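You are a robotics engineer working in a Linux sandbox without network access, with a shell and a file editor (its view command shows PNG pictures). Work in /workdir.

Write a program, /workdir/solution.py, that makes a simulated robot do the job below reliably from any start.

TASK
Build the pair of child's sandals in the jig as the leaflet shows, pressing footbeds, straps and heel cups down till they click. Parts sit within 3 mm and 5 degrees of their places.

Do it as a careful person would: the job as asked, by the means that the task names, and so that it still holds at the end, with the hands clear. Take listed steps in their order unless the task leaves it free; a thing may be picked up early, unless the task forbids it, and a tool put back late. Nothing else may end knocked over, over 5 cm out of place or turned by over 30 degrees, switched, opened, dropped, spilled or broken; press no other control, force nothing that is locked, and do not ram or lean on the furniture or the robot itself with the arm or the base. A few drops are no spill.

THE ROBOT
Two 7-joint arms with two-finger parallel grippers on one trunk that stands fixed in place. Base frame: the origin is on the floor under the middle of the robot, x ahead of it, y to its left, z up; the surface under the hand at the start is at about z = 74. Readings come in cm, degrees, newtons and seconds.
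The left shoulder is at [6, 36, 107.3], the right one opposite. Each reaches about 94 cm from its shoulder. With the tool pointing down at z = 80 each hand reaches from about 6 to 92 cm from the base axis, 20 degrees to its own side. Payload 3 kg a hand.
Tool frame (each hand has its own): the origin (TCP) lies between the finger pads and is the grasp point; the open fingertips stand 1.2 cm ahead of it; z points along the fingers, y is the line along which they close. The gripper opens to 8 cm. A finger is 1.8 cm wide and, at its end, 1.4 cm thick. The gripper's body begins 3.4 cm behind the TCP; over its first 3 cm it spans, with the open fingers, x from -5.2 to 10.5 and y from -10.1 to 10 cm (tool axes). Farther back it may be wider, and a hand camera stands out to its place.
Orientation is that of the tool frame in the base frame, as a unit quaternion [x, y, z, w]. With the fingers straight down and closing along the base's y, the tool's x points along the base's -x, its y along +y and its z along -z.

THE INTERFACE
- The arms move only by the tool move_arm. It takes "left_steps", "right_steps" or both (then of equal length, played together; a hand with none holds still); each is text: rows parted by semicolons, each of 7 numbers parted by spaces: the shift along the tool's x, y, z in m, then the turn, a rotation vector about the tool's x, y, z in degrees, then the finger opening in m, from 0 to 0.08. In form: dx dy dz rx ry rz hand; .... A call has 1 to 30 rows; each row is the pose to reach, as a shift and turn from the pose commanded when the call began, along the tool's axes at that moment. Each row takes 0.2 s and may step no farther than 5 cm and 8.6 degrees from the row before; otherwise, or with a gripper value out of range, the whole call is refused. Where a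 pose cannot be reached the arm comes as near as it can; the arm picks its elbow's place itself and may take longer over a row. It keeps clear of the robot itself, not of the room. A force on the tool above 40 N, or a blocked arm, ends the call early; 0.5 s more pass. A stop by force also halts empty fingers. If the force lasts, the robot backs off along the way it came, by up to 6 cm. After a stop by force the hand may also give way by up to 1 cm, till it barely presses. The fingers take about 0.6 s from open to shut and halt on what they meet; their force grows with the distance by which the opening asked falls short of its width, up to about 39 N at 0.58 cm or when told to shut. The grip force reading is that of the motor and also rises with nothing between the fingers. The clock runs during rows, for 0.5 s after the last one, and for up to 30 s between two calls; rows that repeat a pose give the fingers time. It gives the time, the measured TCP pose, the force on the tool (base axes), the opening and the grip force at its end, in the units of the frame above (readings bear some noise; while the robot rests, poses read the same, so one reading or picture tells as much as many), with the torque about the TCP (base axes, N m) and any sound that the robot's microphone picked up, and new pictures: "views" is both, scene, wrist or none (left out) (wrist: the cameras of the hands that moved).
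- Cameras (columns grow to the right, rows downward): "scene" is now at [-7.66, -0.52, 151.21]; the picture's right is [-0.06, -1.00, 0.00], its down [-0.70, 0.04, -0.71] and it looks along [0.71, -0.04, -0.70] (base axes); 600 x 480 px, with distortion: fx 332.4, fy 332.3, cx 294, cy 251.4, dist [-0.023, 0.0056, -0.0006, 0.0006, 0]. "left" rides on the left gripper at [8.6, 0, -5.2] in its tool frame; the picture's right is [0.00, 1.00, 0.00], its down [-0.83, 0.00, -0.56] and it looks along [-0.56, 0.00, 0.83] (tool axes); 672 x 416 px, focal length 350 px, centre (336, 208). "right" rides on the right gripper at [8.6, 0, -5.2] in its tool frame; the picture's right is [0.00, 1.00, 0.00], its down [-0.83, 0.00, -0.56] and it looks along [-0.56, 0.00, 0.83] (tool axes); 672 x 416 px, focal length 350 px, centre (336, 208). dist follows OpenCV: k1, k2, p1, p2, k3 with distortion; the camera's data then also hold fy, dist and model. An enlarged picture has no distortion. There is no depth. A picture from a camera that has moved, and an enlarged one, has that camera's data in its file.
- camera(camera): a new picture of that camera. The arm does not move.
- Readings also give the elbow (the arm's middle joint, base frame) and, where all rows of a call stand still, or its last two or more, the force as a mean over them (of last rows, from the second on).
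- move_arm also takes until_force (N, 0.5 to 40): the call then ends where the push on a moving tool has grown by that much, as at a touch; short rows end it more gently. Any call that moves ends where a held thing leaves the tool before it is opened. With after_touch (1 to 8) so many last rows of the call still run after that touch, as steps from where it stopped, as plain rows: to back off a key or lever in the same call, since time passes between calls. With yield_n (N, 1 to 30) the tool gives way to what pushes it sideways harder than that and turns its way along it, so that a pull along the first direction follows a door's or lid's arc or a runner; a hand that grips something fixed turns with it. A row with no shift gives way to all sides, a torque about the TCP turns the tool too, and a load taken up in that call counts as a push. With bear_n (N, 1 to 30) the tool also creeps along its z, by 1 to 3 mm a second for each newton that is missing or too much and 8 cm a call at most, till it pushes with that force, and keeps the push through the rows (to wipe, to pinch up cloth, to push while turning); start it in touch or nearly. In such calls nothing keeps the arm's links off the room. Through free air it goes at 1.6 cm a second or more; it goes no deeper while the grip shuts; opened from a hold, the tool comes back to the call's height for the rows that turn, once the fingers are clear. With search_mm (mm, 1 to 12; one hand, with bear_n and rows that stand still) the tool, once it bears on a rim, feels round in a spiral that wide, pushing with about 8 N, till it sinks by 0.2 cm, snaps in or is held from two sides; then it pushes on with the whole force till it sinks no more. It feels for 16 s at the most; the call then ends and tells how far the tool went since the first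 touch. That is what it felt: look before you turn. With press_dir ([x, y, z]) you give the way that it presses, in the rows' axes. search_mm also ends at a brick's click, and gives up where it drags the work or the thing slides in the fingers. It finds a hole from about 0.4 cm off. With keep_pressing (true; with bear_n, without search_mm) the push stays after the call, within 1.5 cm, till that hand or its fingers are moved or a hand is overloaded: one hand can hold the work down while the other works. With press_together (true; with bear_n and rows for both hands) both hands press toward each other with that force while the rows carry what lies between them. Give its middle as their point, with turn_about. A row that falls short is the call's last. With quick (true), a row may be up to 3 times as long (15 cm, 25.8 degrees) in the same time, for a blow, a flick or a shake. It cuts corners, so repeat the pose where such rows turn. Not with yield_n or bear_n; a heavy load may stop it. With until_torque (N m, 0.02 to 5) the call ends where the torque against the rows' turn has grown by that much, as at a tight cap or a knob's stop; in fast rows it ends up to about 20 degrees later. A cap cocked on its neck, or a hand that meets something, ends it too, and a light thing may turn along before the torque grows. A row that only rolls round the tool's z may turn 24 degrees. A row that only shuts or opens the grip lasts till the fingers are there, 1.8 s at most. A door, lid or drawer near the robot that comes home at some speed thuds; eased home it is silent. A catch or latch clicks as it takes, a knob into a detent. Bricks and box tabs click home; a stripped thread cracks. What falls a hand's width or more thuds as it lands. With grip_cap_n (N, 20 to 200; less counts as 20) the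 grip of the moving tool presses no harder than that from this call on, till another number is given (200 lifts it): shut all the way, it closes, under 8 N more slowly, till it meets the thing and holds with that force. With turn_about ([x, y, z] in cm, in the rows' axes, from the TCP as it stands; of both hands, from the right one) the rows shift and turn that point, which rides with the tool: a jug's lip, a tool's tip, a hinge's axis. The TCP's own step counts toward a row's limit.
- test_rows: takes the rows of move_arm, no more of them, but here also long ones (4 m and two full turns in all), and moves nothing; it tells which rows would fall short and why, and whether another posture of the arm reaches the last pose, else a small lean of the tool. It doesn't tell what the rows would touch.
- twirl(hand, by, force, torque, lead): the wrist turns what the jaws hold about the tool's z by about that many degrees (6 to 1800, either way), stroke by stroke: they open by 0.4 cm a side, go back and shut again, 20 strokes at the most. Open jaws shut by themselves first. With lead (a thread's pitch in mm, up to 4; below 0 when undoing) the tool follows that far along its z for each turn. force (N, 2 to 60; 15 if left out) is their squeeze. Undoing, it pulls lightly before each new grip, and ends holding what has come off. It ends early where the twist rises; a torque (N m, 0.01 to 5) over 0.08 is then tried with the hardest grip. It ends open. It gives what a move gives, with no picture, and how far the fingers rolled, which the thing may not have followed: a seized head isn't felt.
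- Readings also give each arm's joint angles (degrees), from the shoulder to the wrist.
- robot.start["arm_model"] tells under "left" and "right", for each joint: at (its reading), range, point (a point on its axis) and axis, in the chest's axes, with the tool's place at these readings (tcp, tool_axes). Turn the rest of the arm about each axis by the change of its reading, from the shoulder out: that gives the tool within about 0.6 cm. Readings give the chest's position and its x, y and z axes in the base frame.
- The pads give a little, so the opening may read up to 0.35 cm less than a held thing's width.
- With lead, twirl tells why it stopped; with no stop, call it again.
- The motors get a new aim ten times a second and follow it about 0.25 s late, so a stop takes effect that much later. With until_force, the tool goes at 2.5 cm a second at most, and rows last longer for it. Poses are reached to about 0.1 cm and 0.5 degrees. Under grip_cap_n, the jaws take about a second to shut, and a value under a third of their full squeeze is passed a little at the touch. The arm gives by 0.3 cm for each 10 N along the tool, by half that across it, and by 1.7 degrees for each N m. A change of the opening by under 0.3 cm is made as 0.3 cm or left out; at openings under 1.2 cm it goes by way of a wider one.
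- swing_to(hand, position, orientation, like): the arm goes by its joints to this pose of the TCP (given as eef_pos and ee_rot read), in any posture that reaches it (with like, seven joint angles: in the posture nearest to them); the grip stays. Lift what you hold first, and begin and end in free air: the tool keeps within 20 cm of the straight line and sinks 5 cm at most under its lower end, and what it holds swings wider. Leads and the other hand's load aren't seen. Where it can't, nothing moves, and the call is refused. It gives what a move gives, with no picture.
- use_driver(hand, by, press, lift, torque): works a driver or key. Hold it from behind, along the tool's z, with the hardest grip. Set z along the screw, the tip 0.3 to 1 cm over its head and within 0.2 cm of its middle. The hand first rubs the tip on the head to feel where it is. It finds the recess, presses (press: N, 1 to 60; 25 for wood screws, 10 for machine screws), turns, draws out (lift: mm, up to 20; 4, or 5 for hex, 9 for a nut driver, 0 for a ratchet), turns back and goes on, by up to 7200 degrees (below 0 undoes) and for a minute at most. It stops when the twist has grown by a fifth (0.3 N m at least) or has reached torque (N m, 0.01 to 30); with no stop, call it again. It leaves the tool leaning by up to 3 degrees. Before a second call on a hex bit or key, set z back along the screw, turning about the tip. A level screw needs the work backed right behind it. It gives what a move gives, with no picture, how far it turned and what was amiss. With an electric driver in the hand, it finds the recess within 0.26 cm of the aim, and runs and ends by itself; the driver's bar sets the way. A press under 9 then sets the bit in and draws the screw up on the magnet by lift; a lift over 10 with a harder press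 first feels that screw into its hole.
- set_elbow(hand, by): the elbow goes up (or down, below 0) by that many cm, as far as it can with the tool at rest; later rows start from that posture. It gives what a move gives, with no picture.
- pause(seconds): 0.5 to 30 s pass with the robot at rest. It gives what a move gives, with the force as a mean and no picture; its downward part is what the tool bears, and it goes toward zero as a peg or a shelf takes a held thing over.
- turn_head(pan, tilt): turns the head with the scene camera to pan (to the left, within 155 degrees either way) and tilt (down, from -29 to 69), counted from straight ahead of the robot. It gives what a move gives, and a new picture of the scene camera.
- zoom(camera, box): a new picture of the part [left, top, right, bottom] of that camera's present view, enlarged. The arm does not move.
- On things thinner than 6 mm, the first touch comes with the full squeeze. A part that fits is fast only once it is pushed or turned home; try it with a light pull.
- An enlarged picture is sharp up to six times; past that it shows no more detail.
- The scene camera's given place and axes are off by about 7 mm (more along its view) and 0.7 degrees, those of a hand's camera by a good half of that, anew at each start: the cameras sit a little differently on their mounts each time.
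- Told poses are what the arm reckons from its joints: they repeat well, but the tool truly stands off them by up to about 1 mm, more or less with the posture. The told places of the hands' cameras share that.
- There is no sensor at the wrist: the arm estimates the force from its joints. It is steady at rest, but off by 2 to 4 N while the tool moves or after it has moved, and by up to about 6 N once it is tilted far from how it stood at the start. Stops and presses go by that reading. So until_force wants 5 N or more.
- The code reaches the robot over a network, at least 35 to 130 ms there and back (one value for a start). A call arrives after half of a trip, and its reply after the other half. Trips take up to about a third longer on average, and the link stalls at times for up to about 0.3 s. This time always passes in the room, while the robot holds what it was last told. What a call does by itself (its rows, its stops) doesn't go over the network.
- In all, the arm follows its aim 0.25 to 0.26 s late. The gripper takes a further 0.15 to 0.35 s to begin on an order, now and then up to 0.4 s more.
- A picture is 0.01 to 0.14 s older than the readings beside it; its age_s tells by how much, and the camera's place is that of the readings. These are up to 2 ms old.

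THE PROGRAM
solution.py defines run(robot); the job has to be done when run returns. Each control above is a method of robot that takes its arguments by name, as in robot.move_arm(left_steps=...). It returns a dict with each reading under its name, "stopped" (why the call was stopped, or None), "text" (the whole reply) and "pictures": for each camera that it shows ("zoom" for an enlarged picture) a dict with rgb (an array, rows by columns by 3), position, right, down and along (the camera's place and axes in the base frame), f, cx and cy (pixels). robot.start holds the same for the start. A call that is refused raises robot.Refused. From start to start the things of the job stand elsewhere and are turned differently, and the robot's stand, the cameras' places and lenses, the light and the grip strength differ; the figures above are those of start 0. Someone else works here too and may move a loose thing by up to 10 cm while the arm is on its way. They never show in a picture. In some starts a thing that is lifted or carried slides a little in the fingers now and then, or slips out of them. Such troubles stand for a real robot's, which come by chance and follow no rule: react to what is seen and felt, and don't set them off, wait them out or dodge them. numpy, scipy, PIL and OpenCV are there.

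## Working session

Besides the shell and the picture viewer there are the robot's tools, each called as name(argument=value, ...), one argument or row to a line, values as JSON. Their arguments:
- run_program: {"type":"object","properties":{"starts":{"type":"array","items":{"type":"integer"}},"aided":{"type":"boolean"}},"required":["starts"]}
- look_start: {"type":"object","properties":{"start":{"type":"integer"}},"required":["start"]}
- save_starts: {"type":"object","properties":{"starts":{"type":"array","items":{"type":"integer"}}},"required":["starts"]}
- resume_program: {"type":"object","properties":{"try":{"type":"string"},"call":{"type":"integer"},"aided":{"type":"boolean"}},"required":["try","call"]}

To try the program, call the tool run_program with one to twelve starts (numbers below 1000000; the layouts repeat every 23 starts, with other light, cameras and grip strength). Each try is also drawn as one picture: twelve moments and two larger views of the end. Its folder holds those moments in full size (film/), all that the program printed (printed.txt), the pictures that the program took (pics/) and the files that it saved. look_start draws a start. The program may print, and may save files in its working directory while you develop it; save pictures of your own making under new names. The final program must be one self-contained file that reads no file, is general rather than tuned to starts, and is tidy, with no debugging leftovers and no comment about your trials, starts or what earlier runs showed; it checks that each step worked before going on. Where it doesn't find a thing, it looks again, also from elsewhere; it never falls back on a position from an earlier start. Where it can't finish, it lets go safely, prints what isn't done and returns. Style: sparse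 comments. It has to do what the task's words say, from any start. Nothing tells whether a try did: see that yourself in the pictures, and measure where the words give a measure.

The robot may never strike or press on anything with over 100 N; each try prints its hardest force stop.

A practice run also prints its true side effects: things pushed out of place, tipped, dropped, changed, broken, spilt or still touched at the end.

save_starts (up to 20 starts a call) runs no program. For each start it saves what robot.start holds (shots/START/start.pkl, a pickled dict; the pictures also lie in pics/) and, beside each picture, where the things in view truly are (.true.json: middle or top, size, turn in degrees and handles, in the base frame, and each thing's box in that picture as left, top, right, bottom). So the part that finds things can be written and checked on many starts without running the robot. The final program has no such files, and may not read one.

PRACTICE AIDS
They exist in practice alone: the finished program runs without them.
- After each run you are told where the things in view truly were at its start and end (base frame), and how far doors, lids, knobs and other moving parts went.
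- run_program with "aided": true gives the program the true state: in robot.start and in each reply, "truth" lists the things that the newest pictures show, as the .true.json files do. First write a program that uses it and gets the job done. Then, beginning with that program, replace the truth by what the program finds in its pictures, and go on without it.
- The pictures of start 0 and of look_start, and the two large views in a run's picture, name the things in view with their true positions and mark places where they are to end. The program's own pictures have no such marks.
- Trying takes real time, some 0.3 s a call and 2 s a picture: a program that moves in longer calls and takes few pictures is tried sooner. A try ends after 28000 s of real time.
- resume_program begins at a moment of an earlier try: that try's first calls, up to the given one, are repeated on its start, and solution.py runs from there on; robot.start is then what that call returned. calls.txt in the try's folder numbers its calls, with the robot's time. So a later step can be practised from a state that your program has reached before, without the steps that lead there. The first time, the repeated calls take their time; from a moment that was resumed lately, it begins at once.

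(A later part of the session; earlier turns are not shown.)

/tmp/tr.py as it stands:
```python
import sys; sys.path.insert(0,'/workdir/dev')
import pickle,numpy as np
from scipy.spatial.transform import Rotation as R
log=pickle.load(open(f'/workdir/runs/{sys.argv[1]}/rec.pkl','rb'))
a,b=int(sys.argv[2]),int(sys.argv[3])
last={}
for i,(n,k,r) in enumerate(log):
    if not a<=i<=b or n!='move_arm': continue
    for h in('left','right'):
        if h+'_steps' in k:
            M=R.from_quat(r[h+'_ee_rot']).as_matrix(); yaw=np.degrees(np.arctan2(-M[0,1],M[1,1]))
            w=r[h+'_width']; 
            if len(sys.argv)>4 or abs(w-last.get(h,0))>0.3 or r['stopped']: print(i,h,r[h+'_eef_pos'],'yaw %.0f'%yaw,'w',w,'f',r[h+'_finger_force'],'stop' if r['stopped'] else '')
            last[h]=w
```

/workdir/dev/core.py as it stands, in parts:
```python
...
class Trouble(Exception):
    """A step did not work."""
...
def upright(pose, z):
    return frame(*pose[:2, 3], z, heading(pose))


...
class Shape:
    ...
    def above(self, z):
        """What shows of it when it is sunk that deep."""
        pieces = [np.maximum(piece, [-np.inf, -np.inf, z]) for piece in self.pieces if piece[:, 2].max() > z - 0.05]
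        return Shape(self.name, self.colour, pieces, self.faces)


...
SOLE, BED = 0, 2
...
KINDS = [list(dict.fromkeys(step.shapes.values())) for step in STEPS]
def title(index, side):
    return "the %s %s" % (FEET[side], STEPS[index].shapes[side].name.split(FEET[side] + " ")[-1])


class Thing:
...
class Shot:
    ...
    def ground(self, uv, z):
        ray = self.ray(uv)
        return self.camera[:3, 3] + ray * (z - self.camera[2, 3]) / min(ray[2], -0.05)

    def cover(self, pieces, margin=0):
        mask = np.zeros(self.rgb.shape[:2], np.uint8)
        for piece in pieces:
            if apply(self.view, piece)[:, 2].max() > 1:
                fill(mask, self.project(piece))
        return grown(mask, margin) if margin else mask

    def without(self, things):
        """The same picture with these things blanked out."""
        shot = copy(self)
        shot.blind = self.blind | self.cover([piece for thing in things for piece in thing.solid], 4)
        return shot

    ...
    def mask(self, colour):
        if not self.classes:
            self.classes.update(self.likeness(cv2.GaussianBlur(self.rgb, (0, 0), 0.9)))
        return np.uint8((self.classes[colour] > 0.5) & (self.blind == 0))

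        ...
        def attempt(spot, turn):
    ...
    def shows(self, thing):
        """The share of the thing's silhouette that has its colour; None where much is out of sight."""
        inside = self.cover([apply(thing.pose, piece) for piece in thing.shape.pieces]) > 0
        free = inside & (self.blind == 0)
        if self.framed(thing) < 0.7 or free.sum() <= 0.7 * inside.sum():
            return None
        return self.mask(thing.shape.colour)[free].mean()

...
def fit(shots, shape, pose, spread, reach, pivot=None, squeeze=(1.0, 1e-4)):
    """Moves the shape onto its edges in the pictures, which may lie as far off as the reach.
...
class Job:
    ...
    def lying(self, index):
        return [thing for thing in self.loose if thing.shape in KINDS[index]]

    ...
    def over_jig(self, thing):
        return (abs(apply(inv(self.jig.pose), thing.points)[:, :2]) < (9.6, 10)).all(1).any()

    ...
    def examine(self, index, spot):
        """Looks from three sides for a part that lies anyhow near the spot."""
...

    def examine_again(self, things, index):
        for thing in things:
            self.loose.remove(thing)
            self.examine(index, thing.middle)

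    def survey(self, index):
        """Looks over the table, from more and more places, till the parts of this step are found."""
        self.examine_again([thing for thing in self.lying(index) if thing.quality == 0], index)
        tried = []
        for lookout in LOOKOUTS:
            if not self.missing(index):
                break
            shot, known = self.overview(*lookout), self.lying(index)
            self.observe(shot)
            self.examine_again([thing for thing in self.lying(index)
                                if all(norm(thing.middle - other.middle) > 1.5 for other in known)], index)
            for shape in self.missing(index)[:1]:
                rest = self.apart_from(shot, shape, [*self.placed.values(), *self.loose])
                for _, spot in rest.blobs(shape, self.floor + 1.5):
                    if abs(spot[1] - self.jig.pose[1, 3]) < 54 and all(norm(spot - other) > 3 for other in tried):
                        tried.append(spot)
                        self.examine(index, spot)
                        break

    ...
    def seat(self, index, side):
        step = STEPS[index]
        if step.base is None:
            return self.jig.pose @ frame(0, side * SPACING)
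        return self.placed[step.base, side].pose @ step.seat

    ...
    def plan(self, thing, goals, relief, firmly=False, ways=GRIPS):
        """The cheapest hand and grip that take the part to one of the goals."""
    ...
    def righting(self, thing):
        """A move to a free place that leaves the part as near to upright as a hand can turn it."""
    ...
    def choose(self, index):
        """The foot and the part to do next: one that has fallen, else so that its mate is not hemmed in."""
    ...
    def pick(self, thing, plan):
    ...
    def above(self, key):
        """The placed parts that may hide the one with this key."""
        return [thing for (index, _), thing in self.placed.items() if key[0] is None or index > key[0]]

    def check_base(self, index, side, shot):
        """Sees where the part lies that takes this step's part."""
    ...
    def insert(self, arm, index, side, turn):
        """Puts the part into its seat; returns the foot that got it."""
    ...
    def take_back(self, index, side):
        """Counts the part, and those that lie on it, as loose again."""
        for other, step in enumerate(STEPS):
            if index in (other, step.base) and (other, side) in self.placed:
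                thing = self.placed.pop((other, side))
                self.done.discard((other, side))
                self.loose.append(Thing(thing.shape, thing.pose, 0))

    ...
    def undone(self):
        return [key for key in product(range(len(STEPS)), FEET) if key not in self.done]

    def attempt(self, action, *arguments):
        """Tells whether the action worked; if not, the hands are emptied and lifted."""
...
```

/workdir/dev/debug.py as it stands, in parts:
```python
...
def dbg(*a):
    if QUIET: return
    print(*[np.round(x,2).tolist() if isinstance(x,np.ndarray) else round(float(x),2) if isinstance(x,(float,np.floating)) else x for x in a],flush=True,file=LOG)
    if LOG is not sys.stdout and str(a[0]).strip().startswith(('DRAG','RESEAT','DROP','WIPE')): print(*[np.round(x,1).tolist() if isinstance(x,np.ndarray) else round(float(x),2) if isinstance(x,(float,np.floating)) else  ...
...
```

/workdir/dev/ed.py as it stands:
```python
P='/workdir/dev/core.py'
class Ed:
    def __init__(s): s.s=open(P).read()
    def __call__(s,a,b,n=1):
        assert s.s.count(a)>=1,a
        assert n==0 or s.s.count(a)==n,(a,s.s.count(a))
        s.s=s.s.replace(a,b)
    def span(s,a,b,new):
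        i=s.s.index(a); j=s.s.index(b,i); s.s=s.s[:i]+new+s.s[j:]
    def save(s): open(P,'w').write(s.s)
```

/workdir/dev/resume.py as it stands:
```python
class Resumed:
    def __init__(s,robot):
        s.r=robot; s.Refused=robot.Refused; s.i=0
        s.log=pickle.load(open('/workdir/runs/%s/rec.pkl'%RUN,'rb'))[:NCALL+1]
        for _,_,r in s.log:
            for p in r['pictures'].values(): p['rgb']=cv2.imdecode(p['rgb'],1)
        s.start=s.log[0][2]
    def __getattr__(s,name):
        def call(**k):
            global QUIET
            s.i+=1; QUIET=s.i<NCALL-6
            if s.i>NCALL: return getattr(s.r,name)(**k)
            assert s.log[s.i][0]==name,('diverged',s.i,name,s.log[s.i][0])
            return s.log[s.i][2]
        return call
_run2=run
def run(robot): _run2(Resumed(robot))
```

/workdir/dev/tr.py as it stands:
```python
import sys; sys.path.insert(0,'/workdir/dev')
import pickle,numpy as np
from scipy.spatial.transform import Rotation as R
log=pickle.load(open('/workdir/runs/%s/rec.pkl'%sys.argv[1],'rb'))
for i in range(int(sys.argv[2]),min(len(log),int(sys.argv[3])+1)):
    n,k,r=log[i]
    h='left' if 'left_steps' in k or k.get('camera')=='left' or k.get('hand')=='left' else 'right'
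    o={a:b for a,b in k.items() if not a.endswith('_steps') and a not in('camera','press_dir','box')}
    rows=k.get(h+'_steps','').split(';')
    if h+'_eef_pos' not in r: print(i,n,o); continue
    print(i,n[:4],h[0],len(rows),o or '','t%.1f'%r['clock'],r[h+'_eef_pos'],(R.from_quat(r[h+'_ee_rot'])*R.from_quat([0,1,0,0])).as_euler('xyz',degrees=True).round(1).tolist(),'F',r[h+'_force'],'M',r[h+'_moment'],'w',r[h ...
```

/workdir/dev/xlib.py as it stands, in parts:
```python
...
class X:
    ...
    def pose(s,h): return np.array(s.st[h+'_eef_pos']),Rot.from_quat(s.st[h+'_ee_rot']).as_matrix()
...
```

```bash
cd /workdir && python3 dev/tr.py 033_start48 241 256 | cut -c1-260; python3 dev/tr.py 033_start48 500 507 | cut -c1-260; grep -l "PLAN heel pad.*False" runs/*/log.txt
```

```text
241 move l 2  t462.5 [69.86, 3.66, 78.51] [0.2, -0.1, -84.9] F [-0.6, 1.4, 3.8] M [-0.08, -0.15, 0.13] w 1.87 17.8  
242 move l 2  t463.4 [69.86, 3.64, 78.4] [0.4, -0.1, -84.9] F [-2.2, 1.7, 13.4] M [-0.28, 0.07, 0.16] w 1.87 18.1  
243 move l 11 {'until_force': 8} t464.2 [69.85, 3.63, 78.61] [0.4, -0.3, -84.9] F [0.2, 2.4, 1.2] M [-0.28, -0.09, 0.06] w 1.87 18.0  stopped in row 1 (left hand): the force on the tool changed 
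244 move l 21 {'until_force': 13} t466.2 [69.81, 3.75, 78.59] [0.2, 0.2, -84.9] F [-2.7, 3.8, 6.1] M [-0.36, -0.02, 0.01] w 1.87 17.7  stopped in row 7 (left hand): the force on the tool changed 
245 move l 2 {'bear_n': 12, 'search_mm': 4} t467.4 [69.77, 3.75, 78.57] [0.1, 0.1, -84.9] F [-0.1, 1.5, 2.5] M [-0.2, -0.01, 0.18] w 1.87 17.8  stopped in row 2 (left hand): the force on the tool passed i
246 move l 2  t468.4 [69.76, 3.75, 78.58] [0.1, 0.1, -84.9] F [-2.2, 2.3, 4.7] M [-0.25, -0.1, 0.18] w 1.87 17.2  
247 move l 3  t469.5 [69.74, 3.7, 80.43] [0.1, 0.1, -84.9] F [0.1, 1.9, 1.1] M [-0.3, -0.06, 0.16] w 1.87 17.8  
248 move l 12  t472.5 [54.05, 14.07, 79.18] [0.1, 0.1, -84.9] F [0.3, -1.6, 1.3] M [0.2, -0.07, 0.17] w 1.87 17.8  
249 zoom {}
250 move l 2  t473.6 [54.01, 14.1, 76.96] [0.1, 0.1, -84.4] F [0.3, 0.9, -0.5] M [-0.13, 0.05, 0.1] w 1.87 17.5  
251 move l 16 {'until_force': 5} t476.4 [54.05, 14.05, 75.64] [0.1, 0.1, -84.4] F [1.6, -0.5, 0.4] M [0.0, 0.14, 0.19] w 1.87 17.5  stopped in row 11 (left hand): the force on the tool changed
252 move l 3 {'grip_cap_n': 20} t477.4 [53.96, 14.01, 75.67] [0.2, -0.0, -84.4] F [0.2, 0.4, 0.0] M [-0.13, -0.09, 0.17] w 3.02 1.5  stopped in row 1 (left hand): the force on the tool passed i
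253 move l 3 {'grip_cap_n': 20} t478.8 [53.96, 14.04, 75.65] [0.2, -0.0, -84.4] F [0.0, 0.4, -0.6] M [-0.07, -0.14, 0.11] w 3.56 0.1  
254 move l 7  t480.8 [53.91, 14.07, 83.66] [0.2, -0.0, -84.4] F [1.6, 1.1, -0.4] M [-0.02, 0.12, 0.1] w 3.56 0.1  
255 move l 4  t482.1 [53.92, 14.07, 87.02] [0.2, -0.0, -84.4] F [-0.3, 3.1, -0.1] M [-0.26, -0.13, -0.01] w 3.56 0.1  
256 move l 3 {'grip_cap_n': 20} t484.7 [53.93, 14.07, 87.04] [0.2, -0.0, -84.4] F [-0.4, 3.2, -0.2] M [-0.26, -0.12, 0.01] w 0.0 12.7  
500 move l 8  t1009.1 [59.97, 10.09, 79.21] [0.5, -0.3, -85.1] F [1.1, 2.2, -0.5] M [-0.13, -0.02, 0.11] w 1.84 18.1  
501 zoom {}
502 move l 2  t1010.2 [59.99, 10.11, 77.0] [0.5, -0.3, -85.1] F [-1.0, 1.1, 1.0] M [-0.18, -0.14, 0.14] w 1.84 17.2  
503 move l 16 {'until_force': 5} t1012.9 [60.01, 10.01, 75.66] [0.5, -0.3, -85.1] F [0.3, 2.0, 0.9] M [-0.25, -0.11, 0.17] w 1.84 17.5  stopped in row 11 (left hand): the force on the tool changed
504 move l 3 {'grip_cap_n': 20} t1013.9 [60.06, 9.98, 75.61] [0.4, -0.3, -84.5] F [0.6, 1.5, 2.0] M [-0.19, -0.19, -0.01] w 3.46 0.1  stopped in row 1 (left hand): the force on the tool passed i
505 move l 3 {'grip_cap_n': 20} t1015.5 [60.05, 10.01, 75.69] [0.3, -0.2, -84.5] F [-0.1, 1.6, 1.7] M [-0.1, -0.21, 0.0] w 3.56 0.1  
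506 move l 8  t1017.6 [60.05, 10.08, 83.71] [0.3, -0.2, -84.5] F [0.6, 2.5, -2.2] M [-0.29, -0.13, -0.22] w 3.56 0.1  
507 move l 4  t1019.0 [59.97, 10.06, 87.17] [0.3, -0.2, -84.5] F [-1.2, 1.9, -1.2] M [-0.2, -0.26, -0.01] w 3.56 0.0  
runs/026_start43/log.txt
```

```bash
cd /workdir && cut -c1-200 runs/033_start47/log.txt | sed -n '/DROP.*footbed/,/sits right footbed/p' | head -70; grep -n "limit" runs/033_start47/log.txt | cut -c1-200
```

```text
DROP left footbed [72.04, -17.69, 79.56] 180
TROUBLE test drop 183
EXAMINED left footbed [71.89, -17.84, 74.52] 3 left footbed [72.06, -17.76, 75.07, 19.87, -1.28, 0.73] 0.97 204
sits right outsole -1 [-0.03, 0.06, 0.04, -0.86, -0.19, 0.85] 0.98
sits left outsole 1 [0.01, -0.02, 0.04, 1.2, 0.1, -0.47] 1.0
sits heel pad -1 [-0.33, 0.21, -0.0, -0.04, -0.09, 0.17] 0.26
sits heel pad -1 [-0.06, -0.03, -0.01, -0.11, 0.18, -0.38] 0.64
sits heel pad 1 [-0.01, 0.0, -0.01, 0.21, 0.19, -1.06] 0.77
AUDIT [] [(2, 1), (2, -1)]
DRAG left footbed [71.64, -15.42, 77.18] [-0.94, -0.34, 0.0]
     [216] stopped in row 12 (right hand): force
EXAMINED left footbed [70.72, -19.1, 74.52] 3 left footbed [70.94, -19.07, 74.64, 11.02, -0.2, 0.37] 0.98 226
DRAG left footbed [70.57, -16.43, 76.38] [-0.94, -0.34, 0.0]
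     [230] stopped in row 13 (right hand): force
     [231] stopped in row 5 (right hand): the force on the tool passed its limit at 40 N (the readings are from after the stop); the commanded pose is now the measured one
EXAMINED left footbed [70.6, -19.5, 74.52] 3 left footbed [70.83, -19.47, 74.63, 10.13, -0.3, 1.03] 0.99 240
DRAG left footbed [70.43, -16.81, 76.32] [-0.94, -0.34, 0.0]
     [244] stopped in row 13 (right hand): force
EXAMINED left footbed [68.6, -20.71, 74.52] 3 left footbed [68.85, -20.66, 74.48, 7.93, -0.36, 1.56] 0.99 254
DRAG left footbed [68.42, -17.94, 76.07] [-1.0, 0.0, 0.0]
     [258] stopped in row 11 (right hand): force
EXAMINED left footbed [67.68, -21.47, 74.52] 3 left footbed [67.86, -21.48, 74.06, 0.16, -0.15, -1.46] 0.97 268
PLAN left footbed 1 4.78 True right [-5.5, 1.45, 0.0, 180.0] 6.8 268
pick left footbed right [67.86, -21.52, 74.05, 0.07, 0.07, -1.5] 0.98
  gripped [0.01, 0.03, -0.02, -0.01, 0.08, 0.02] 0.99 4.64 -0.01
  grip 1 [0.03, 0.03, -0.02, 0.03, -0.03, 0.09] 0.96 22.55 4.64 0.0 280
  base left outsole [-0.05, -0.01, 0.05, 0.05, 0.03, -0.02] 0.99
  grip 1 [-0.0, -0.03, 0.01, -0.01, 0.21, -0.0] 0.97 25.36 5.36 -0.0 283
     [286] stopped in row 14 (right hand): force
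  in [-0.03, 0.01, 0.12, 0.11, -0.19, 0.01] [-1.6, 1.3, 2.7]
     [288] stopped in row 11 (right hand): force
  pressed 18 [0.08, 0.05, 0.1] [-1.8, 0.6, 0.1]
     [289] stopped in row 14 (right hand): force
  pressed 27 [0.13, 0.03, 0.02] [1.4, 0.3, 1.1]
sits left footbed 1 [0.08, 0.04, 0.15, 0.05, -0.07, 0.43] 0.91
     [296] stopped in row 12 (right hand): force
PRESS left footbed [-0.1, 0.07, -0.14, 0.11, -0.11, -0.27]
     [297] heard: snap | stopped in row 13 (right hand): force
  pressed 20 [0.07, 0.03, 0.05] [-0.7, 1.7, -1.8]
PLAN right footbed -1 0.63 True right [-1.5, 1.45, 0.0, 180.0] 7.23 298
pick right footbed right [69.48, -35.1, 74.03, 0.01, -0.01, 12.66] 0.95
  gripped [0.01, -0.02, -0.03, -0.0, -0.02, 0.1] 0.93 5.08 -0.02
  grip 1 [0.0, -0.0, -0.0, -0.03, 0.18, 0.1] 0.92 39.0 5.08 -0.0 310
  base right outsole [-0.09, -0.1, 0.02, 0.03, 0.01, -0.23] 0.98
  grip 1 [-0.06, 0.03, 0.02, -0.02, 0.06, -0.14] 0.91 41.7 5.92 -0.01 314
     [317] stopped in row 12 (right hand): force
  in [0.01, 0.01, 0.15, -0.06, 0.03, -0.09] [0.4, 3.2, 1.8]
     [319] stopped in row 11 (right hand): force
  pressed 18 [0.03, 0.05, 0.15] [-2.0, 2.9, 1.0]
     [320] heard: snap | stopped in row 14 (right hand): force
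  pressed 27 [0.02, -0.01, -0.02] [-0.9, 3.8, 3.4]
  centred [0.02, -0.02, -0.01, 0.05, -0.2, -0.09] [-1.7, 3.5, 2.6]
sits right footbed -1 [0.04, -0.05, 0.04, -0.03, -0.09, -0.14] 0.92
88:     [231] stopped in row 5 (right hand): the force on the tool passed its limit at 40 N (the readings are from after the stop); the commanded pose is now the measured one
```

```bash
cd /workdir && ls dev; cat dev/build.py; cat dev/debug.py; cat dev/snap.py; cat dev/x_snap.py; cat dev/replay.py 2>/dev/null
```

```text
boardfit.py
build.py
colors.py
core.py
core_v1.py
core_v2.py
core_v3.py
core_v4.py
core_v5.py
core_v6.py
core_v7.py
core_v8.py
debug.py
drops.py
ed.py
inject.py
jig.pkl
jigfit.py
margins.py
mont.py
q.pkl
replay.py
resume.py
searches.py
shapefit.py
show.py
snap.pkl
snap.py
snap41b.pkl
snap42.pkl
t_detect.py
t_plan.py
t_side.py
t_snap.py
tr.py
vis.py
x_cup.py
x_snap.py
x_wipe.py
xlib.py
import sys,re
src=open('/workdir/dev/core.py').read()
if 'final' in sys.argv:
    src=''.join(l for l in src.splitlines(True) if not l.rstrip().endswith('#DBG'))
else:
    src+='\n'+open('/workdir/dev/debug.py').read()
    for a in sys.argv[1:]:
        if a.startswith('resume:'): src+='\nRUN,NCALL=%r,%s\n'%tuple(a.split(':')[1:])+open('/workdir/dev/resume.py').read()
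        else: src+='\n'+open(a).read()
compile(src,'solution.py','exec')
open('/workdir/solution.py','w').write(src)
import ast,builtins,symtable
def walk(t):
    yield t
    for c in t.get_children(): yield from walk(c)
top=symtable.symtable(src,'s','exec'); defined={x.get_name() for x in top.get_symbols() if x.is_assigned() or x.is_imported() or x.is_namespace()}
used={x.get_name() for t in walk(top) for x in t.get_symbols() if x.is_referenced() and x.is_global()}
bad=used-defined-set(dir(builtins))
tree=ast.parse(src); attrs={n.attr for n in ast.walk(tree) if isinstance(n,ast.Attribute) and isinstance(n.ctx,ast.Load)}
have={n.name for n in ast.walk(tree) if isinstance(n,ast.FunctionDef)}|{n.attr for n in ast.walk(tree) if isinstance(n,ast.Attribute) and isinstance(n.ctx,ast.Store)}|{'CELL','CORNER','SIZE'}
bad|={n.attr for n in ast.walk(tree) if isinstance(n,ast.Attribute) and isinstance(n.value,ast.Name) and n.value.id in('self','arm','helper','held','thing','shot','job') and n.attr not in have and not n.attr.startswith('_')}
if bad: print('UNDEFINED',bad); open('/workdir/solution.py','w').write('def run(robot):\n    raise SystemExit("undefined names")\n'); sys.exit(1)
if 'final' in sys.argv: print('unused',defined-used-{'run'},{n.name for c in ast.walk(tree) if isinstance(c,ast.ClassDef) for n in c.body if isinstance(n,ast.FunctionDef)}-attrs-{'__init__'})
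import os,sys,pickle,time,traceback
LOG=sys.stdout if os.environ.get('REPLAY') else open('log.txt','w')
_n=[0]; CAP=1200
OVER=os.environ.get('OVER','1')=='1'
QUIET=False
def dbg(*a):
    if QUIET: return
    print(*[np.round(x,2).tolist() if isinstance(x,np.ndarray) else round(float(x),2) if isinstance(x,(float,np.floating)) else x for x in a],flush=True,file=LOG)
    if LOG is not sys.stdout and str(a[0]).strip().startswith(('DRAG','RESEAT','DROP','WIPE')): print(*[np.round(x,1).tolist() if isinstance(x,np.ndarray) else round(float(x),2) if isinstance(x,(float,np.floating)) else str(x).replace('hand was stopped: stopped in','')[:70] for x in a])
def pp(T): return np.r_[T[:3,3],Rotation.from_matrix(T[:3,:3]).as_euler('xyz',degrees=True)]
def overlay(shot,shape,uv,good,quality):
    if not OVER or QUIET: return
    shot=shot._root
    if not hasattr(shot,'_im'): shot._im=shot.rgb.astype('u1').copy(); shot._k=0
    for p,g in zip(uv,good): cv2.circle(shot._im,tuple(int(v) for v in np.round(p*8)),6,(0,255,0) if g else (255,0,0),-1,cv2.LINE_AA,3)
    shot._k+=1
    cv2.putText(shot._im,'%s %.2f'%(shape.name,quality),(4,14+14*shot._k),0,.45,(255,255,0),1,cv2.LINE_AA)
    os.makedirs('dbg',exist_ok=True); cv2.imwrite('dbg/%03d.jpg'%shot._id,shot._im[...,::-1],[1,88])
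def overlays(shots,shape,parts,good):
    k=0
    for shot,p in zip(shots,parts):
        if len(p): overlay(shot,shape,shot._uv,good[k:k+len(p)],good.mean())
        k+=len(p)
_init=Shot.__init__
def _i(s,*a,**k): _init(s,*a,**k); s._id=_n[0]; s._root=s
Shot.__init__=_i
class Rec:
    def __init__(s,r): s._r=r; s.start=r.start; s.Refused=r.Refused; s.log=[('start',{},s._slim(r.start))]
    def _slim(s,r):
        r=dict(r); r['pictures']={k:{**p,'rgb':cv2.imencode('.png',p['rgb'])[1]} for k,p in r.get('pictures',{}).items()}; return r
    def __getattr__(s,name):
        def call(**k):
            if _n[0]>=CAP: raise SystemExit('call cap')
            r=getattr(s._r,name)(**k); _n[0]+=1; s.log.append((name,k,s._slim(r)))
            extra=[l for l in r['text'].split('\n') if name=='move_arm' and not l.startswith(('left','right','chest','head','clock','stops so'))]
            if extra: dbg('     [%d]'%_n[0],' | '.join(extra).replace('the force on the tool changed by as much as was asked; the commanded pose now lies on the row\'s line, as far along as the tool got','force')[:200])
            return r
        return call
_run=run
def run(robot):
    rec=Rec(robot); t=time.process_time()
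    try: _run(rec)
    finally:
        if OVER and not os.environ.get('REPLAY'): pickle.dump(rec.log,open('rec.pkl','wb'))
        print('cpu %.0f calls %d'%(time.process_time()-t,_n[0]))
"""snap.py RUN N: replays RUN with its own solution.py for N calls and saves the job's knowledge to dev/snap.pkl (for dev/x_snap.py)"""
import sys,os,pickle,cv2,gc
os.environ['OVER']='0'; os.makedirs('/tmp/rp',exist_ok=True); os.chdir('/tmp/rp')
RUN,N=sys.argv[1],int(sys.argv[2]); g={'__name__':'s'}; exec(open('/workdir/runs/%s/solution.py'%RUN).read(),g); g['QUIET']=True; g['print']=lambda *a,**k:None
log=pickle.load(open('/workdir/runs/%s/rec.pkl'%RUN,'rb'))[:N+1]
def dec(r): return {**r,'pictures':{k:{**p,'rgb':cv2.imdecode(p['rgb'],1)} for k,p in r['pictures'].items()}}
class End(BaseException): pass
class R:
    Refused=type('Refused',(Exception,),{}); start=dec(log[0][2]); i=0
    def __getattr__(s,name):
        def call(**k):
            s.i+=1
            if s.i>N: raise End
            assert log[s.i][0]==name,(s.i,name); return dec(log[s.i][2])
        return call
job=g['Job'](R())
try: job.build()
except End: pass
T=lambda t:(t.shape.name,t.pose,t.quality)
pickle.dump(dict(start=R.start,plain={k:getattr(job,k) for k in('floor','room','field','done','waiting','swapped')},jig=T(job.jig),leaflet=T(job.leaflet),loose=[T(t) for t in job.loose],placed={k:T(t) for k,t in job.placed.items()},arms=[(a.mount,a.aim,a.opening) for a in job.arms]),open('/workdir/dev/snap.pkl','wb'))
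print([(t.shape.name,t.middle.round(1).tolist()) for t in job.loose],job.undone()[:1])
_S=pickle.load(open('/workdir/dev/snap.pkl','rb')); _shapes={s.name:s for s in [JIG,LEAFLET,*GRIPS]}
def _prep(self):
    T=lambda t:Thing(_shapes[t[0]],t[1],t[2])
    self.__dict__.update(_S['plain']); self.jig,self.leaflet=T(_S['jig']),T(_S['leaflet']); self.loose=[T(t) for t in _S['loose']]; self.placed={k:T(t) for k,t in _S['placed'].items()}
    for a,v in zip(self.arms,_S['arms']): a.mount,a.aim,a.opening=v
Job.prepare=_prep
class _Snap:
    def __init__(s,r): s.r=r; s.start={**_S['start'],**{k:v for k,v in r.start.items() if k!='pictures'}}
    def __getattr__(s,n): return getattr(s.r,n)
_run3=run
def run(robot): _run3(_Snap(robot))
"""replay.py RUN : runs the current core.py against a recorded run (as long as the calls match)"""
import sys,os,pickle,cv2
os.environ['REPLAY']='1'
def module():
    g={'__name__':'sol'}; exec(compile(open('/workdir/dev/core.py').read()+'\n'+open('/workdir/dev/debug.py').read(),'/workdir/dev/core.py','exec'),g); return g
def record(run):
    log=pickle.load(open(f'/workdir/runs/{run}/rec.pkl','rb'))
    for _,_,r in log:
        for p in r['pictures'].values(): p['rgb']=cv2.imdecode(p['rgb'],1)
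    return log
class End(BaseException): pass
class Fake:
    class Refused(Exception): pass
    def __init__(s,log,stop=10**9): s.log=log; s.i=0; s.start=log[0][2]; s.stop=stop
    def __getattr__(s,name):
        def call(**k):
            s.i+=1
            if s.i>=min(len(s.log),s.stop) or s.log[s.i][0]!=name: raise End('diverged/ended at %d: %s'%(s.i,name))
            return s.log[s.i][2]
        return call
if __name__=='__main__':
    g=module(); f=Fake(record(sys.argv[1]),int(sys.argv[2]) if len(sys.argv)>2 else 10**9)
    os.system('rm -rf /tmp/rp; mkdir -p /tmp/rp'); os.chdir('/tmp/rp')
    try: g['run'](f)
    except End as e: print(e)
```

```bash
cd /workdir && cp dev/core.py dev/core_v8.py
python3 - <<'E'
import sys; sys.path.insert(0,'/workdir/dev')
from ed import Ed
e=Ed()
e('''        self.classes = {}

''','''        self.classes, self.backdrop = {}, 0

''')
e('''                if sum(self.mask(colour)[ring].sum() for colour in ("table", "wood", "yellow")) > 0.3 * ring.sum():
''','''                ground = self.backdrop | self.mask("table") | self.mask("wood") | self.mask("yellow")
                if ground[ring].sum() > 0.3 * ring.sum():
''')
e('''        return shot.without([self.leaflet, *[thing for thing in things if thing.shape.colour == shape.colour]])
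''','''        shot = shot.without([self.leaflet, *[thing for thing in things if thing.shape.colour == shape.colour]])
        shot.backdrop = shot.cover(self.jig.solid)
        return shot
''')
e('''            if base:
                self.check_base(index, side, shot.without([Thing(held.shape, arm.pose @ held.pose)]))
''','''            if base:
                self.check_base(index, side, shot.without([Thing(held.shape, arm.pose @ held.pose)]))
''')
e('''        if found.quality > 0.55:
            base.pose = upright(found.pose, base.pose[2, 3])
''','''        if found.quality > 0.55:
            base.pose = upright(found.pose, base.pose[2, 3])
        share = shot.shows(self.placed[BED - 1, side]) if index == BED else None
        if index == BED: dbg("  pad share", share)  #DBG
        if share is not None and share < 0.3:
            raise Trouble("%s has left its seat" % title(BED - 1, side))
''')
e('''        shot = shot.without(self.above(key))
        found = fit([shot], base.shape, base.pose, (0.15, 0.15, 0.02, 0.05, 0.05, 0.5), 0.3)
''','''        found = fit([shot.without(self.above(key))], base.shape, base.pose, (0.15, 0.15, 0.02, 0.05, 0.05, 0.5), 0.3)
''')
e('''                self.doubtful.append((index, side))
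            else:
                self.take_back(index, side)
''','''                self.doubtful.append((index, side))
            elif (index, side) not in self.done or {shot.shows(self.placed[index, side]) for shot in shots} != {None}:
                self.take_back(index, side)
''')
e('''        side, thing, plan, direct = self.choose(index)
        if not plan.arm:''','''        side, thing, plan, direct = self.choose(index)
        if not plan.arm:''')
e('''        """The foot and the part to do next: one that has fallen, else so that its mate is not hemmed in."""
        pairs, ways = self.pairs(index), []
''','''        """The foot and the part to do next: one that has fallen, else so that its mate is not hemmed in."""
        for thing in self.loose:
            if thing.shape not in KINDS[index] and thing.quality and self.over_jig(thing):
                return None, thing, self.righting(thing), False
        pairs, ways = self.pairs(index), []
''')
e('''        turn = inv(self.seat(index, side)) @ plan.goal
        try:
            self.pick(thing, plan)
            if direct:
''','''        try:
            self.pick(thing, plan)
            if direct:
                turn = inv(self.seat(index, side)) @ plan.goal
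''')
e.save()
E
for s in 45 46; do (OVER=0 python3 dev/replay.py 033_start$s > /tmp/rp$s.txt 2>&1 &) ; sleep 2; done; sleep 200; grep -h "pad share\|diverged\|Traceback\|cpu" /tmp/rp45.txt /tmp/rp46.txt
```

```text
  pad share None
  pad share 0.87
cpu 36 calls 453
  pad share 0.87
cpu 12 calls 194
diverged/ended at 195: set_elbow
```

```bash
cd /workdir && python3 - <<'E'
import sys; sys.path.insert(0,'/workdir/dev')
from ed import Ed
e=Ed()
e('''    def examine_again(self, things, index):
        for thing in things:
            self.loose.remove(thing)
            self.examine(index, thing.middle)
''','''    def examine_again(self, things):
        for thing in things:
            self.loose.remove(thing)
            self.examine([thing.shape in shapes for shapes in KINDS].index(True), thing.middle)
''')
e('''        self.examine_again([thing for thing in self.lying(index) if thing.quality == 0], index)
''','''        self.examine_again([thing for thing in self.loose if thing.quality == 0])
''')
e('''for other in known)], index)''','''for other in known)])''')
e('''KINDS[index] and thing.quality and self.over_jig''','''KINDS[index] and self.over_jig''')
e.save()
E
for p in "28 29" "30 31" "32 33" "35 36" "37 38"; do for s in $p; do OVER=0 python3 dev/replay.py 025_start$s 200 > /tmp/rp$s.txt 2>&1 & sleep 1; done; wait; done; grep "pad share\|Traceback" /tmp/rp[23]?.txt
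```

```text
/tmp/rp29.txt:  pad share 0.87
/tmp/rp29.txt:  pad share 0.87
/tmp/rp30.txt:  pad share 0.89
/tmp/rp30.txt:  pad share 0.88
/tmp/rp32.txt:  pad share 0.81
/tmp/rp32.txt:  pad share 0.88
/tmp/rp35.txt:  pad share 0.9
/tmp/rp35.txt:  pad share 0.9
/tmp/rp36.txt:  pad share 0.88
/tmp/rp36.txt:  pad share 0.89
/tmp/rp37.txt:  pad share 0.87
/tmp/rp37.txt:  pad share 0.9
/tmp/rp38.txt:  pad share 0.84
/tmp/rp38.txt:  pad share 0.87
```

```bash
cd /workdir && python3 dev/tr.py 033_start49 175 182 | cut -c1-170; python3 dev/tr.py 033_start48 139 146 | cut -c1-170
```

```text
175 move r 2  t301.7 [72.3, -2.16, 86.8] [0.1, -9.9, 5.7] F [1.2, -0.7, -4.0] M [0.07, 0.28, 0.14] w 6.8 0.0  
176 move r 4  t305.9 [72.29, -2.18, 86.81] [0.1, -9.9, 5.7] F [0.6, -0.6, -3.6] M [0.03, 0.24, 0.16] w 0.04 0.1  
177 move l 3 {'grip_cap_n': 20} t308.7 [60.05, 38.96, 96.09] [0.1, -0.1, -0.2] F [0.1, -0.5, 0.7] M [0.2, 0.26, 0.12] w 0.0 3.4  
178 move l 3 {'grip_cap_n': 20} t310.5 [60.05, 38.96, 96.09] [0.1, -0.1, -0.2] F [0.1, -0.5, 0.9] M [0.21, 0.26, 0.11] w 7.98 0.1  
179 move r 3 {'grip_cap_n': 20} t311.8 [72.29, -2.18, 86.81] [0.1, -9.9, 5.7] F [0.6, -0.5, -3.7] M [0.02, 0.23, 0.15] w 0.04 0.2  
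180 move r 3 {'grip_cap_n': 20} t313.8 [72.29, -2.19, 86.81] [0.1, -9.9, 5.7] F [0.6, -0.6, -3.7] M [0.03, 0.24, 0.15] w 8.0 0.0  
181 move r 14  t317.2 [59.93, -39.03, 95.95] [-0.1, 0.0, 0.0] F [2.6, -0.4, 1.3] M [0.07, 0.35, 0.1] w 8.0 0.0  
182 move l 6  t319.1 [59.97, 24.95, 99.95] [0.3, -3.1, 0.1] F [0.5, 1.1, 1.1] M [0.13, 0.19, -0.15] w 7.98 0.1  
139 move l 2  t263.4 [69.94, 3.66, 84.56] [-0.1, 0.2, -85.1] F [-1.1, 2.7, -0.9] M [-0.29, -0.09, 0.19] w 3.02 0.1  
140 move l 4  t265.9 [69.94, 3.65, 84.6] [0.0, 0.3, -85.1] F [-0.8, 2.2, -0.6] M [-0.19, -0.08, 0.18] w 0.0 19.4  
141 move l 3  t267.1 [70.0, 3.63, 86.97] [-0.1, 0.2, -85.1] F [0.6, 1.4, 0.5] M [-0.08, 0.06, 0.07] w 0.0 19.6  
142 move l 3 {'grip_cap_n': 20} t268.3 [70.01, 3.63, 86.97] [0.0, 0.3, -85.1] F [0.7, 1.6, 0.6] M [-0.11, 0.07, 0.07] w 0.0 18.3  
143 move l 3 {'grip_cap_n': 20} t270.2 [70.01, 3.63, 86.97] [0.0, 0.3, -85.1] F [0.5, 1.6, 0.4] M [-0.12, 0.03, 0.08] w 7.99 0.1  
144 move r 3 {'grip_cap_n': 20} t274.4 [59.94, -39.01, 95.92] [0.2, -0.2, -0.0] F [-0.1, -0.2, 0.8] M [0.05, 0.08, -0.06] w 0.0 0.0  
145 move r 3 {'grip_cap_n': 20} t276.2 [59.94, -39.01, 95.92] [0.2, -0.2, -0.0] F [-0.2, -0.2, 0.7] M [0.06, 0.08, -0.06] w 7.99 0.1  
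146 move l 18  t280.3 [60.0, 24.94, 100.11] [0.0, -2.9, -0.1] F [-0.5, 1.5, 2.0] M [-0.26, -0.09, 0.1] w 7.99 0.1  
```

```bash
cd /workdir && cat > dev/x_audit.py <<'E'
_prep0=Job.prepare
def _prep1(self): _prep0(self); self.attempt(self.audit,self.undone()[0][0])
Job.prepare=_prep1
E
python3 dev/snap.py 033_start49 180; python3 dev/build.py dev/x_snap.py dev/x_audit.py
```

```text
[('right footbed', [69.7, -24.9, 74.6]), ('toe strap', [80.2, 35.2, 75.8]), ('toe strap', [77.8, 22.9, 75.8]), ('instep strap', [86.4, -11.2, 76.4]), ('instep strap', [87.6, -24.6, 76.4]), ('heel cup', [83.0, -32.7, 75.7]), ('heel cup', [66.0, -36.4, 75.7])] [(2, 1)]
```

resume_program(
  try="033_start49",
  call=180,
)

```text
start 49: the program ran to its end; ended at 954 s after 332 calls; force stops 0; side effects: none; picture: runs/034_start49/film.png
truly, at the start (base frame, cm): white left-foot outsole middle [67.1, 31.2, 74.8], turned -93.0 degrees; blue heel pad middle [58.2, 41.0, 74.8], turned -55.0 degrees; white right-foot outsole middle [65.7, 18.1, 74.8], turned -85.0 degrees; blue heel pad middle [80.5, 43.1, 74.8], turned -85.0 degrees; yellow left-foot footbed middle [72.6, -13.3, 74.6], turned -89.0 degrees; pink toe strap middle [80.1, 35.0, 75.9], turned -83.0 degrees; teal instep strap middle [86.5, -11.5, 76.4], turned -78.0 degrees; purple heel cup middle [66.3, -36.5, 75.7], turned -95.0 degrees; yellow right-foot footbed middle [69.8, -24.9, 74.6], turned -72.0 degrees; pink toe strap middle [77.9, 22.8, 75.9], turned -96.0 degrees; teal instep strap middle [87.9, -24.5, 76.4], turned -79.0 degrees; purple heel cup middle [83.2, -32.8, 75.7], turned -77.0 degrees; door lever middle [30.6, 67.0, 102.1], turned to -0.0 degrees (shut 0.0, open 40.0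)
truly, at the end (base frame, cm): white left-foot outsole middle [73.9, 8.4, 75.6], turned -84.0 degrees; blue heel pad middle [68.8, 7.8, 76.2], turned -78.0 degrees; white right-foot outsole middle [75.0, -1.9, 75.6], turned -83.0 degrees; blue heel pad middle [69.8, -2.5, 76.2], turned -111.0 degrees; yellow left-foot footbed middle [73.9, 8.4, 76.4], turned -84.0 degrees; pink toe strap middle [77.5, 8.8, 78.1], turned -84.0 degrees; teal instep strap middle [73.3, 8.3, 78.6], turned -84.0 degrees; purple heel cup middle [67.8, 7.8, 77.9], turned -84.0 degrees; yellow right-foot footbed middle [75.0, -1.9, 76.4], turned -83.0 degrees; pink toe strap middle [78.6, -1.5, 78.1], turned -83.0 degrees; teal instep strap middle [74.4, -2.0, 78.6], turned -83.0 degrees; purple heel cup middle [68.9, -2.6, 77.9], turned -84.0 degrees; door lever middle [30.6, 67.0, 102.1], turned to -0.0 degrees (shut 0.0, open 40.0)
truly, parts that move: door lever turns from 0 (shut) to 40 (open) degrees: -0 at the start, -0 to -0 on the way, -0 at the end
Setback: stopped in row 16 (right hand): the held thing left the tool
cpu 35 calls 332
```

```bash
cd /workdir && head -22 runs/034_start49/log.txt | cut -c1-170; python3 dev/snap.py 033_start48 145; python3 dev/build.py dev/x_snap.py dev/x_audit.py
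```

```text
EXAMINED left footbed [73.72, -2.04, 76.14] 3 left footbed [73.96, -2.08, 76.8, -0.21, 3.05, 4.59] 0.95 12
sits right outsole -1 [-0.08, 0.09, 0.01, -0.32, -0.3, -1.23] 1.0
sits left outsole 1 [-0.09, -0.12, 0.07, 1.38, 0.24, 0.23] 1.0
sits heel pad -1 [0.0, 0.0, 0.0, 0.0, 0.0, 0.0] 0.0
sits heel pad -1 [0.0, 0.0, 0.0, 0.0, 0.0, 0.0] 0.0
sits heel pad -1 [0.0, 0.0, 0.0, 0.0, 0.0, 0.0] 0.0
sits heel pad 1 [-0.03, 0.01, -0.03, -0.04, -0.09, -0.65] 0.68
AUDIT [] [(2, 1), (2, -1)]
PLAN left footbed 1 1.03 True left [-1.53, 1.52, -5.0, -0.0] 7.23 19
RIGHTING 3.06 0.0 True
pick left footbed left [74.1, -1.99, 76.8, -0.29, 3.16, 4.61] 0.98
  gripped [-0.01, -0.0, -0.02, -0.02, 0.15, -0.05] 0.99 5.14 -0.03
  grip 1 [-0.01, 0.01, -0.01, -0.08, -0.04, -0.04] 0.98 33.7 5.12 0.0 33
  base left outsole [0.15, 0.07, 0.0, 0.0, 0.0, -0.02] 0.99
  pad share None
  grip 1 [0.05, -0.02, 0.04, -0.08, -0.04, 0.08] 0.99 35.4 5.92 -0.0 37
     [40] stopped in row 15 (left hand): force
  in [0.05, -0.0, 0.13, 0.01, -0.27, -0.26] [0.6, -1.5, 1.5]
     [42] heard: snap | stopped in row 11 (left hand): force
  pressed 18 [0.04, -0.0, 0.05] [-0.2, -1.3, -0.2]
  centred [-0.07, 0.01, 0.03, 0.02, -0.04, -0.03] [0.4, -1.4, -0.3]
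sits left footbed 1 [-0.06, 0.11, 0.01, 0.09, 0.02, 0.01] 1.0
[('heel pad', [66.7, 34.7, 74.9]), ('right footbed', [74.4, -29.0, 74.7]), ('left footbed', [69.6, -19.0, 74.7]), ('toe strap', [83.9, 25.9, 75.9]), ('toe strap', [80.3, 13.7, 75.9]), ('instep strap', [85.0, -20.2, 76.5]), ('instep strap', [86.5, -29.9, 76.5]), ('heel cup', [80.5, -38.9, 75.8]), ('heel cup', [60.4, -28.7, 75.8])] [(1, 1)]
```

resume_program(
  try="033_start48",
  call=145,
)

```text
start 48: the program ran to its end; ended at 1754 s after 564 calls; force stops 1, the hardest at 40 N; side effects: none; picture: runs/035_start48/film.png
truly, at the start (base frame, cm): white left-foot outsole middle [62.3, 26.4, 74.8], turned -95.0 degrees; blue heel pad middle [75.5, 28.3, 74.8], turned -69.0 degrees; white right-foot outsole middle [64.2, 13.4, 74.8], turned -74.0 degrees; blue heel pad middle [66.7, 34.9, 74.8], turned -98.0 degrees; yellow left-foot footbed middle [69.5, -19.0, 74.6], turned -93.0 degrees; pink toe strap middle [83.9, 25.7, 75.9], turned -81.0 degrees; teal instep strap middle [84.8, -20.2, 76.4], turned -86.0 degrees; purple heel cup middle [60.4, -28.6, 75.7], turned -77.0 degrees; yellow right-foot footbed middle [74.4, -28.9, 74.6], turned -79.0 degrees; pink toe strap middle [80.3, 13.3, 75.9], turned -90.0 degrees; purple heel cup middle [80.5, -38.9, 75.7], turned -45.0 degrees; door lever middle [32.8, 63.5, 102.1], turned to -0.0 degrees (shut 0.0, open 40.0)
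truly, at the end (base frame, cm): white left-foot outsole middle [74.9, 4.0, 75.6], turned -85.0 degrees; blue heel pad middle [70.7, -6.8, 76.2], turned -114.0 degrees; white right-foot outsole middle [75.9, -6.4, 75.6], turned -85.0 degrees; blue heel pad middle [69.8, 3.5, 76.2], turned -127.0 degrees; yellow left-foot footbed middle [74.9, 4.0, 76.4], turned -85.0 degrees; pink toe strap middle [78.5, 4.2, 78.1], turned -85.0 degrees; teal instep strap middle [74.4, 3.9, 78.6], turned -85.0 degrees; purple heel cup middle [68.9, 3.5, 77.9], turned -85.0 degrees; yellow right-foot footbed middle [75.9, -6.4, 76.4], turned -85.0 degrees; pink toe strap middle [79.5, -6.1, 78.1], turned -85.0 degrees; teal instep strap middle [75.3, -6.4, 78.6], turned -85.0 degrees; purple heel cup middle [69.8, -6.9, 77.9], turned -85.0 degrees; door lever middle [32.8, 63.5, 102.1], turned to -0.0 degrees (shut 0.0, open 40.0)
truly, parts that move: door lever turns from 0 (shut) to 40 (open) degrees: -0 at the start, -0 to -0 on the way, -0 at the end
DRAG heel pad [70.8, 3.9, 76.8] [-0.9, 0.3, 0.0]
DRAG heel pad [69.5, 3.9, 77.2] [-0.8, 0.6, 0.0]
DRAG heel pad [69.9, 4.1, 77.2] [-0.2, 1.0, 0.0]
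DRAG heel pad [69.1, 4.0, 77.1] [-0.5, 0.9, 0.0]
DRAG heel pad [69.3, 3.9, 77.1] [-0.5, 0.9, 0.0]
DRAG heel pad [69.1, 3.7, 77.1] [-0.9, 0.3, 0.0]
DRAG heel pad [70.2, 3.1, 77.0] [-0.5, 0.9, 0.0]
DRAG heel pad [69.1, 4.0, 77.1] [-0.8, 0.6, 0.0]
Setback: the heel pad does not lie as it seemed to
DRAG heel pad [69.9, 3.4, 77.3] [-0.8, 0.6, 0.0]
Setback: row 1 steps farther than a row can; nothing moved
Setback: the toe strap does not lie as it seemed to
cpu 478 calls 563
```

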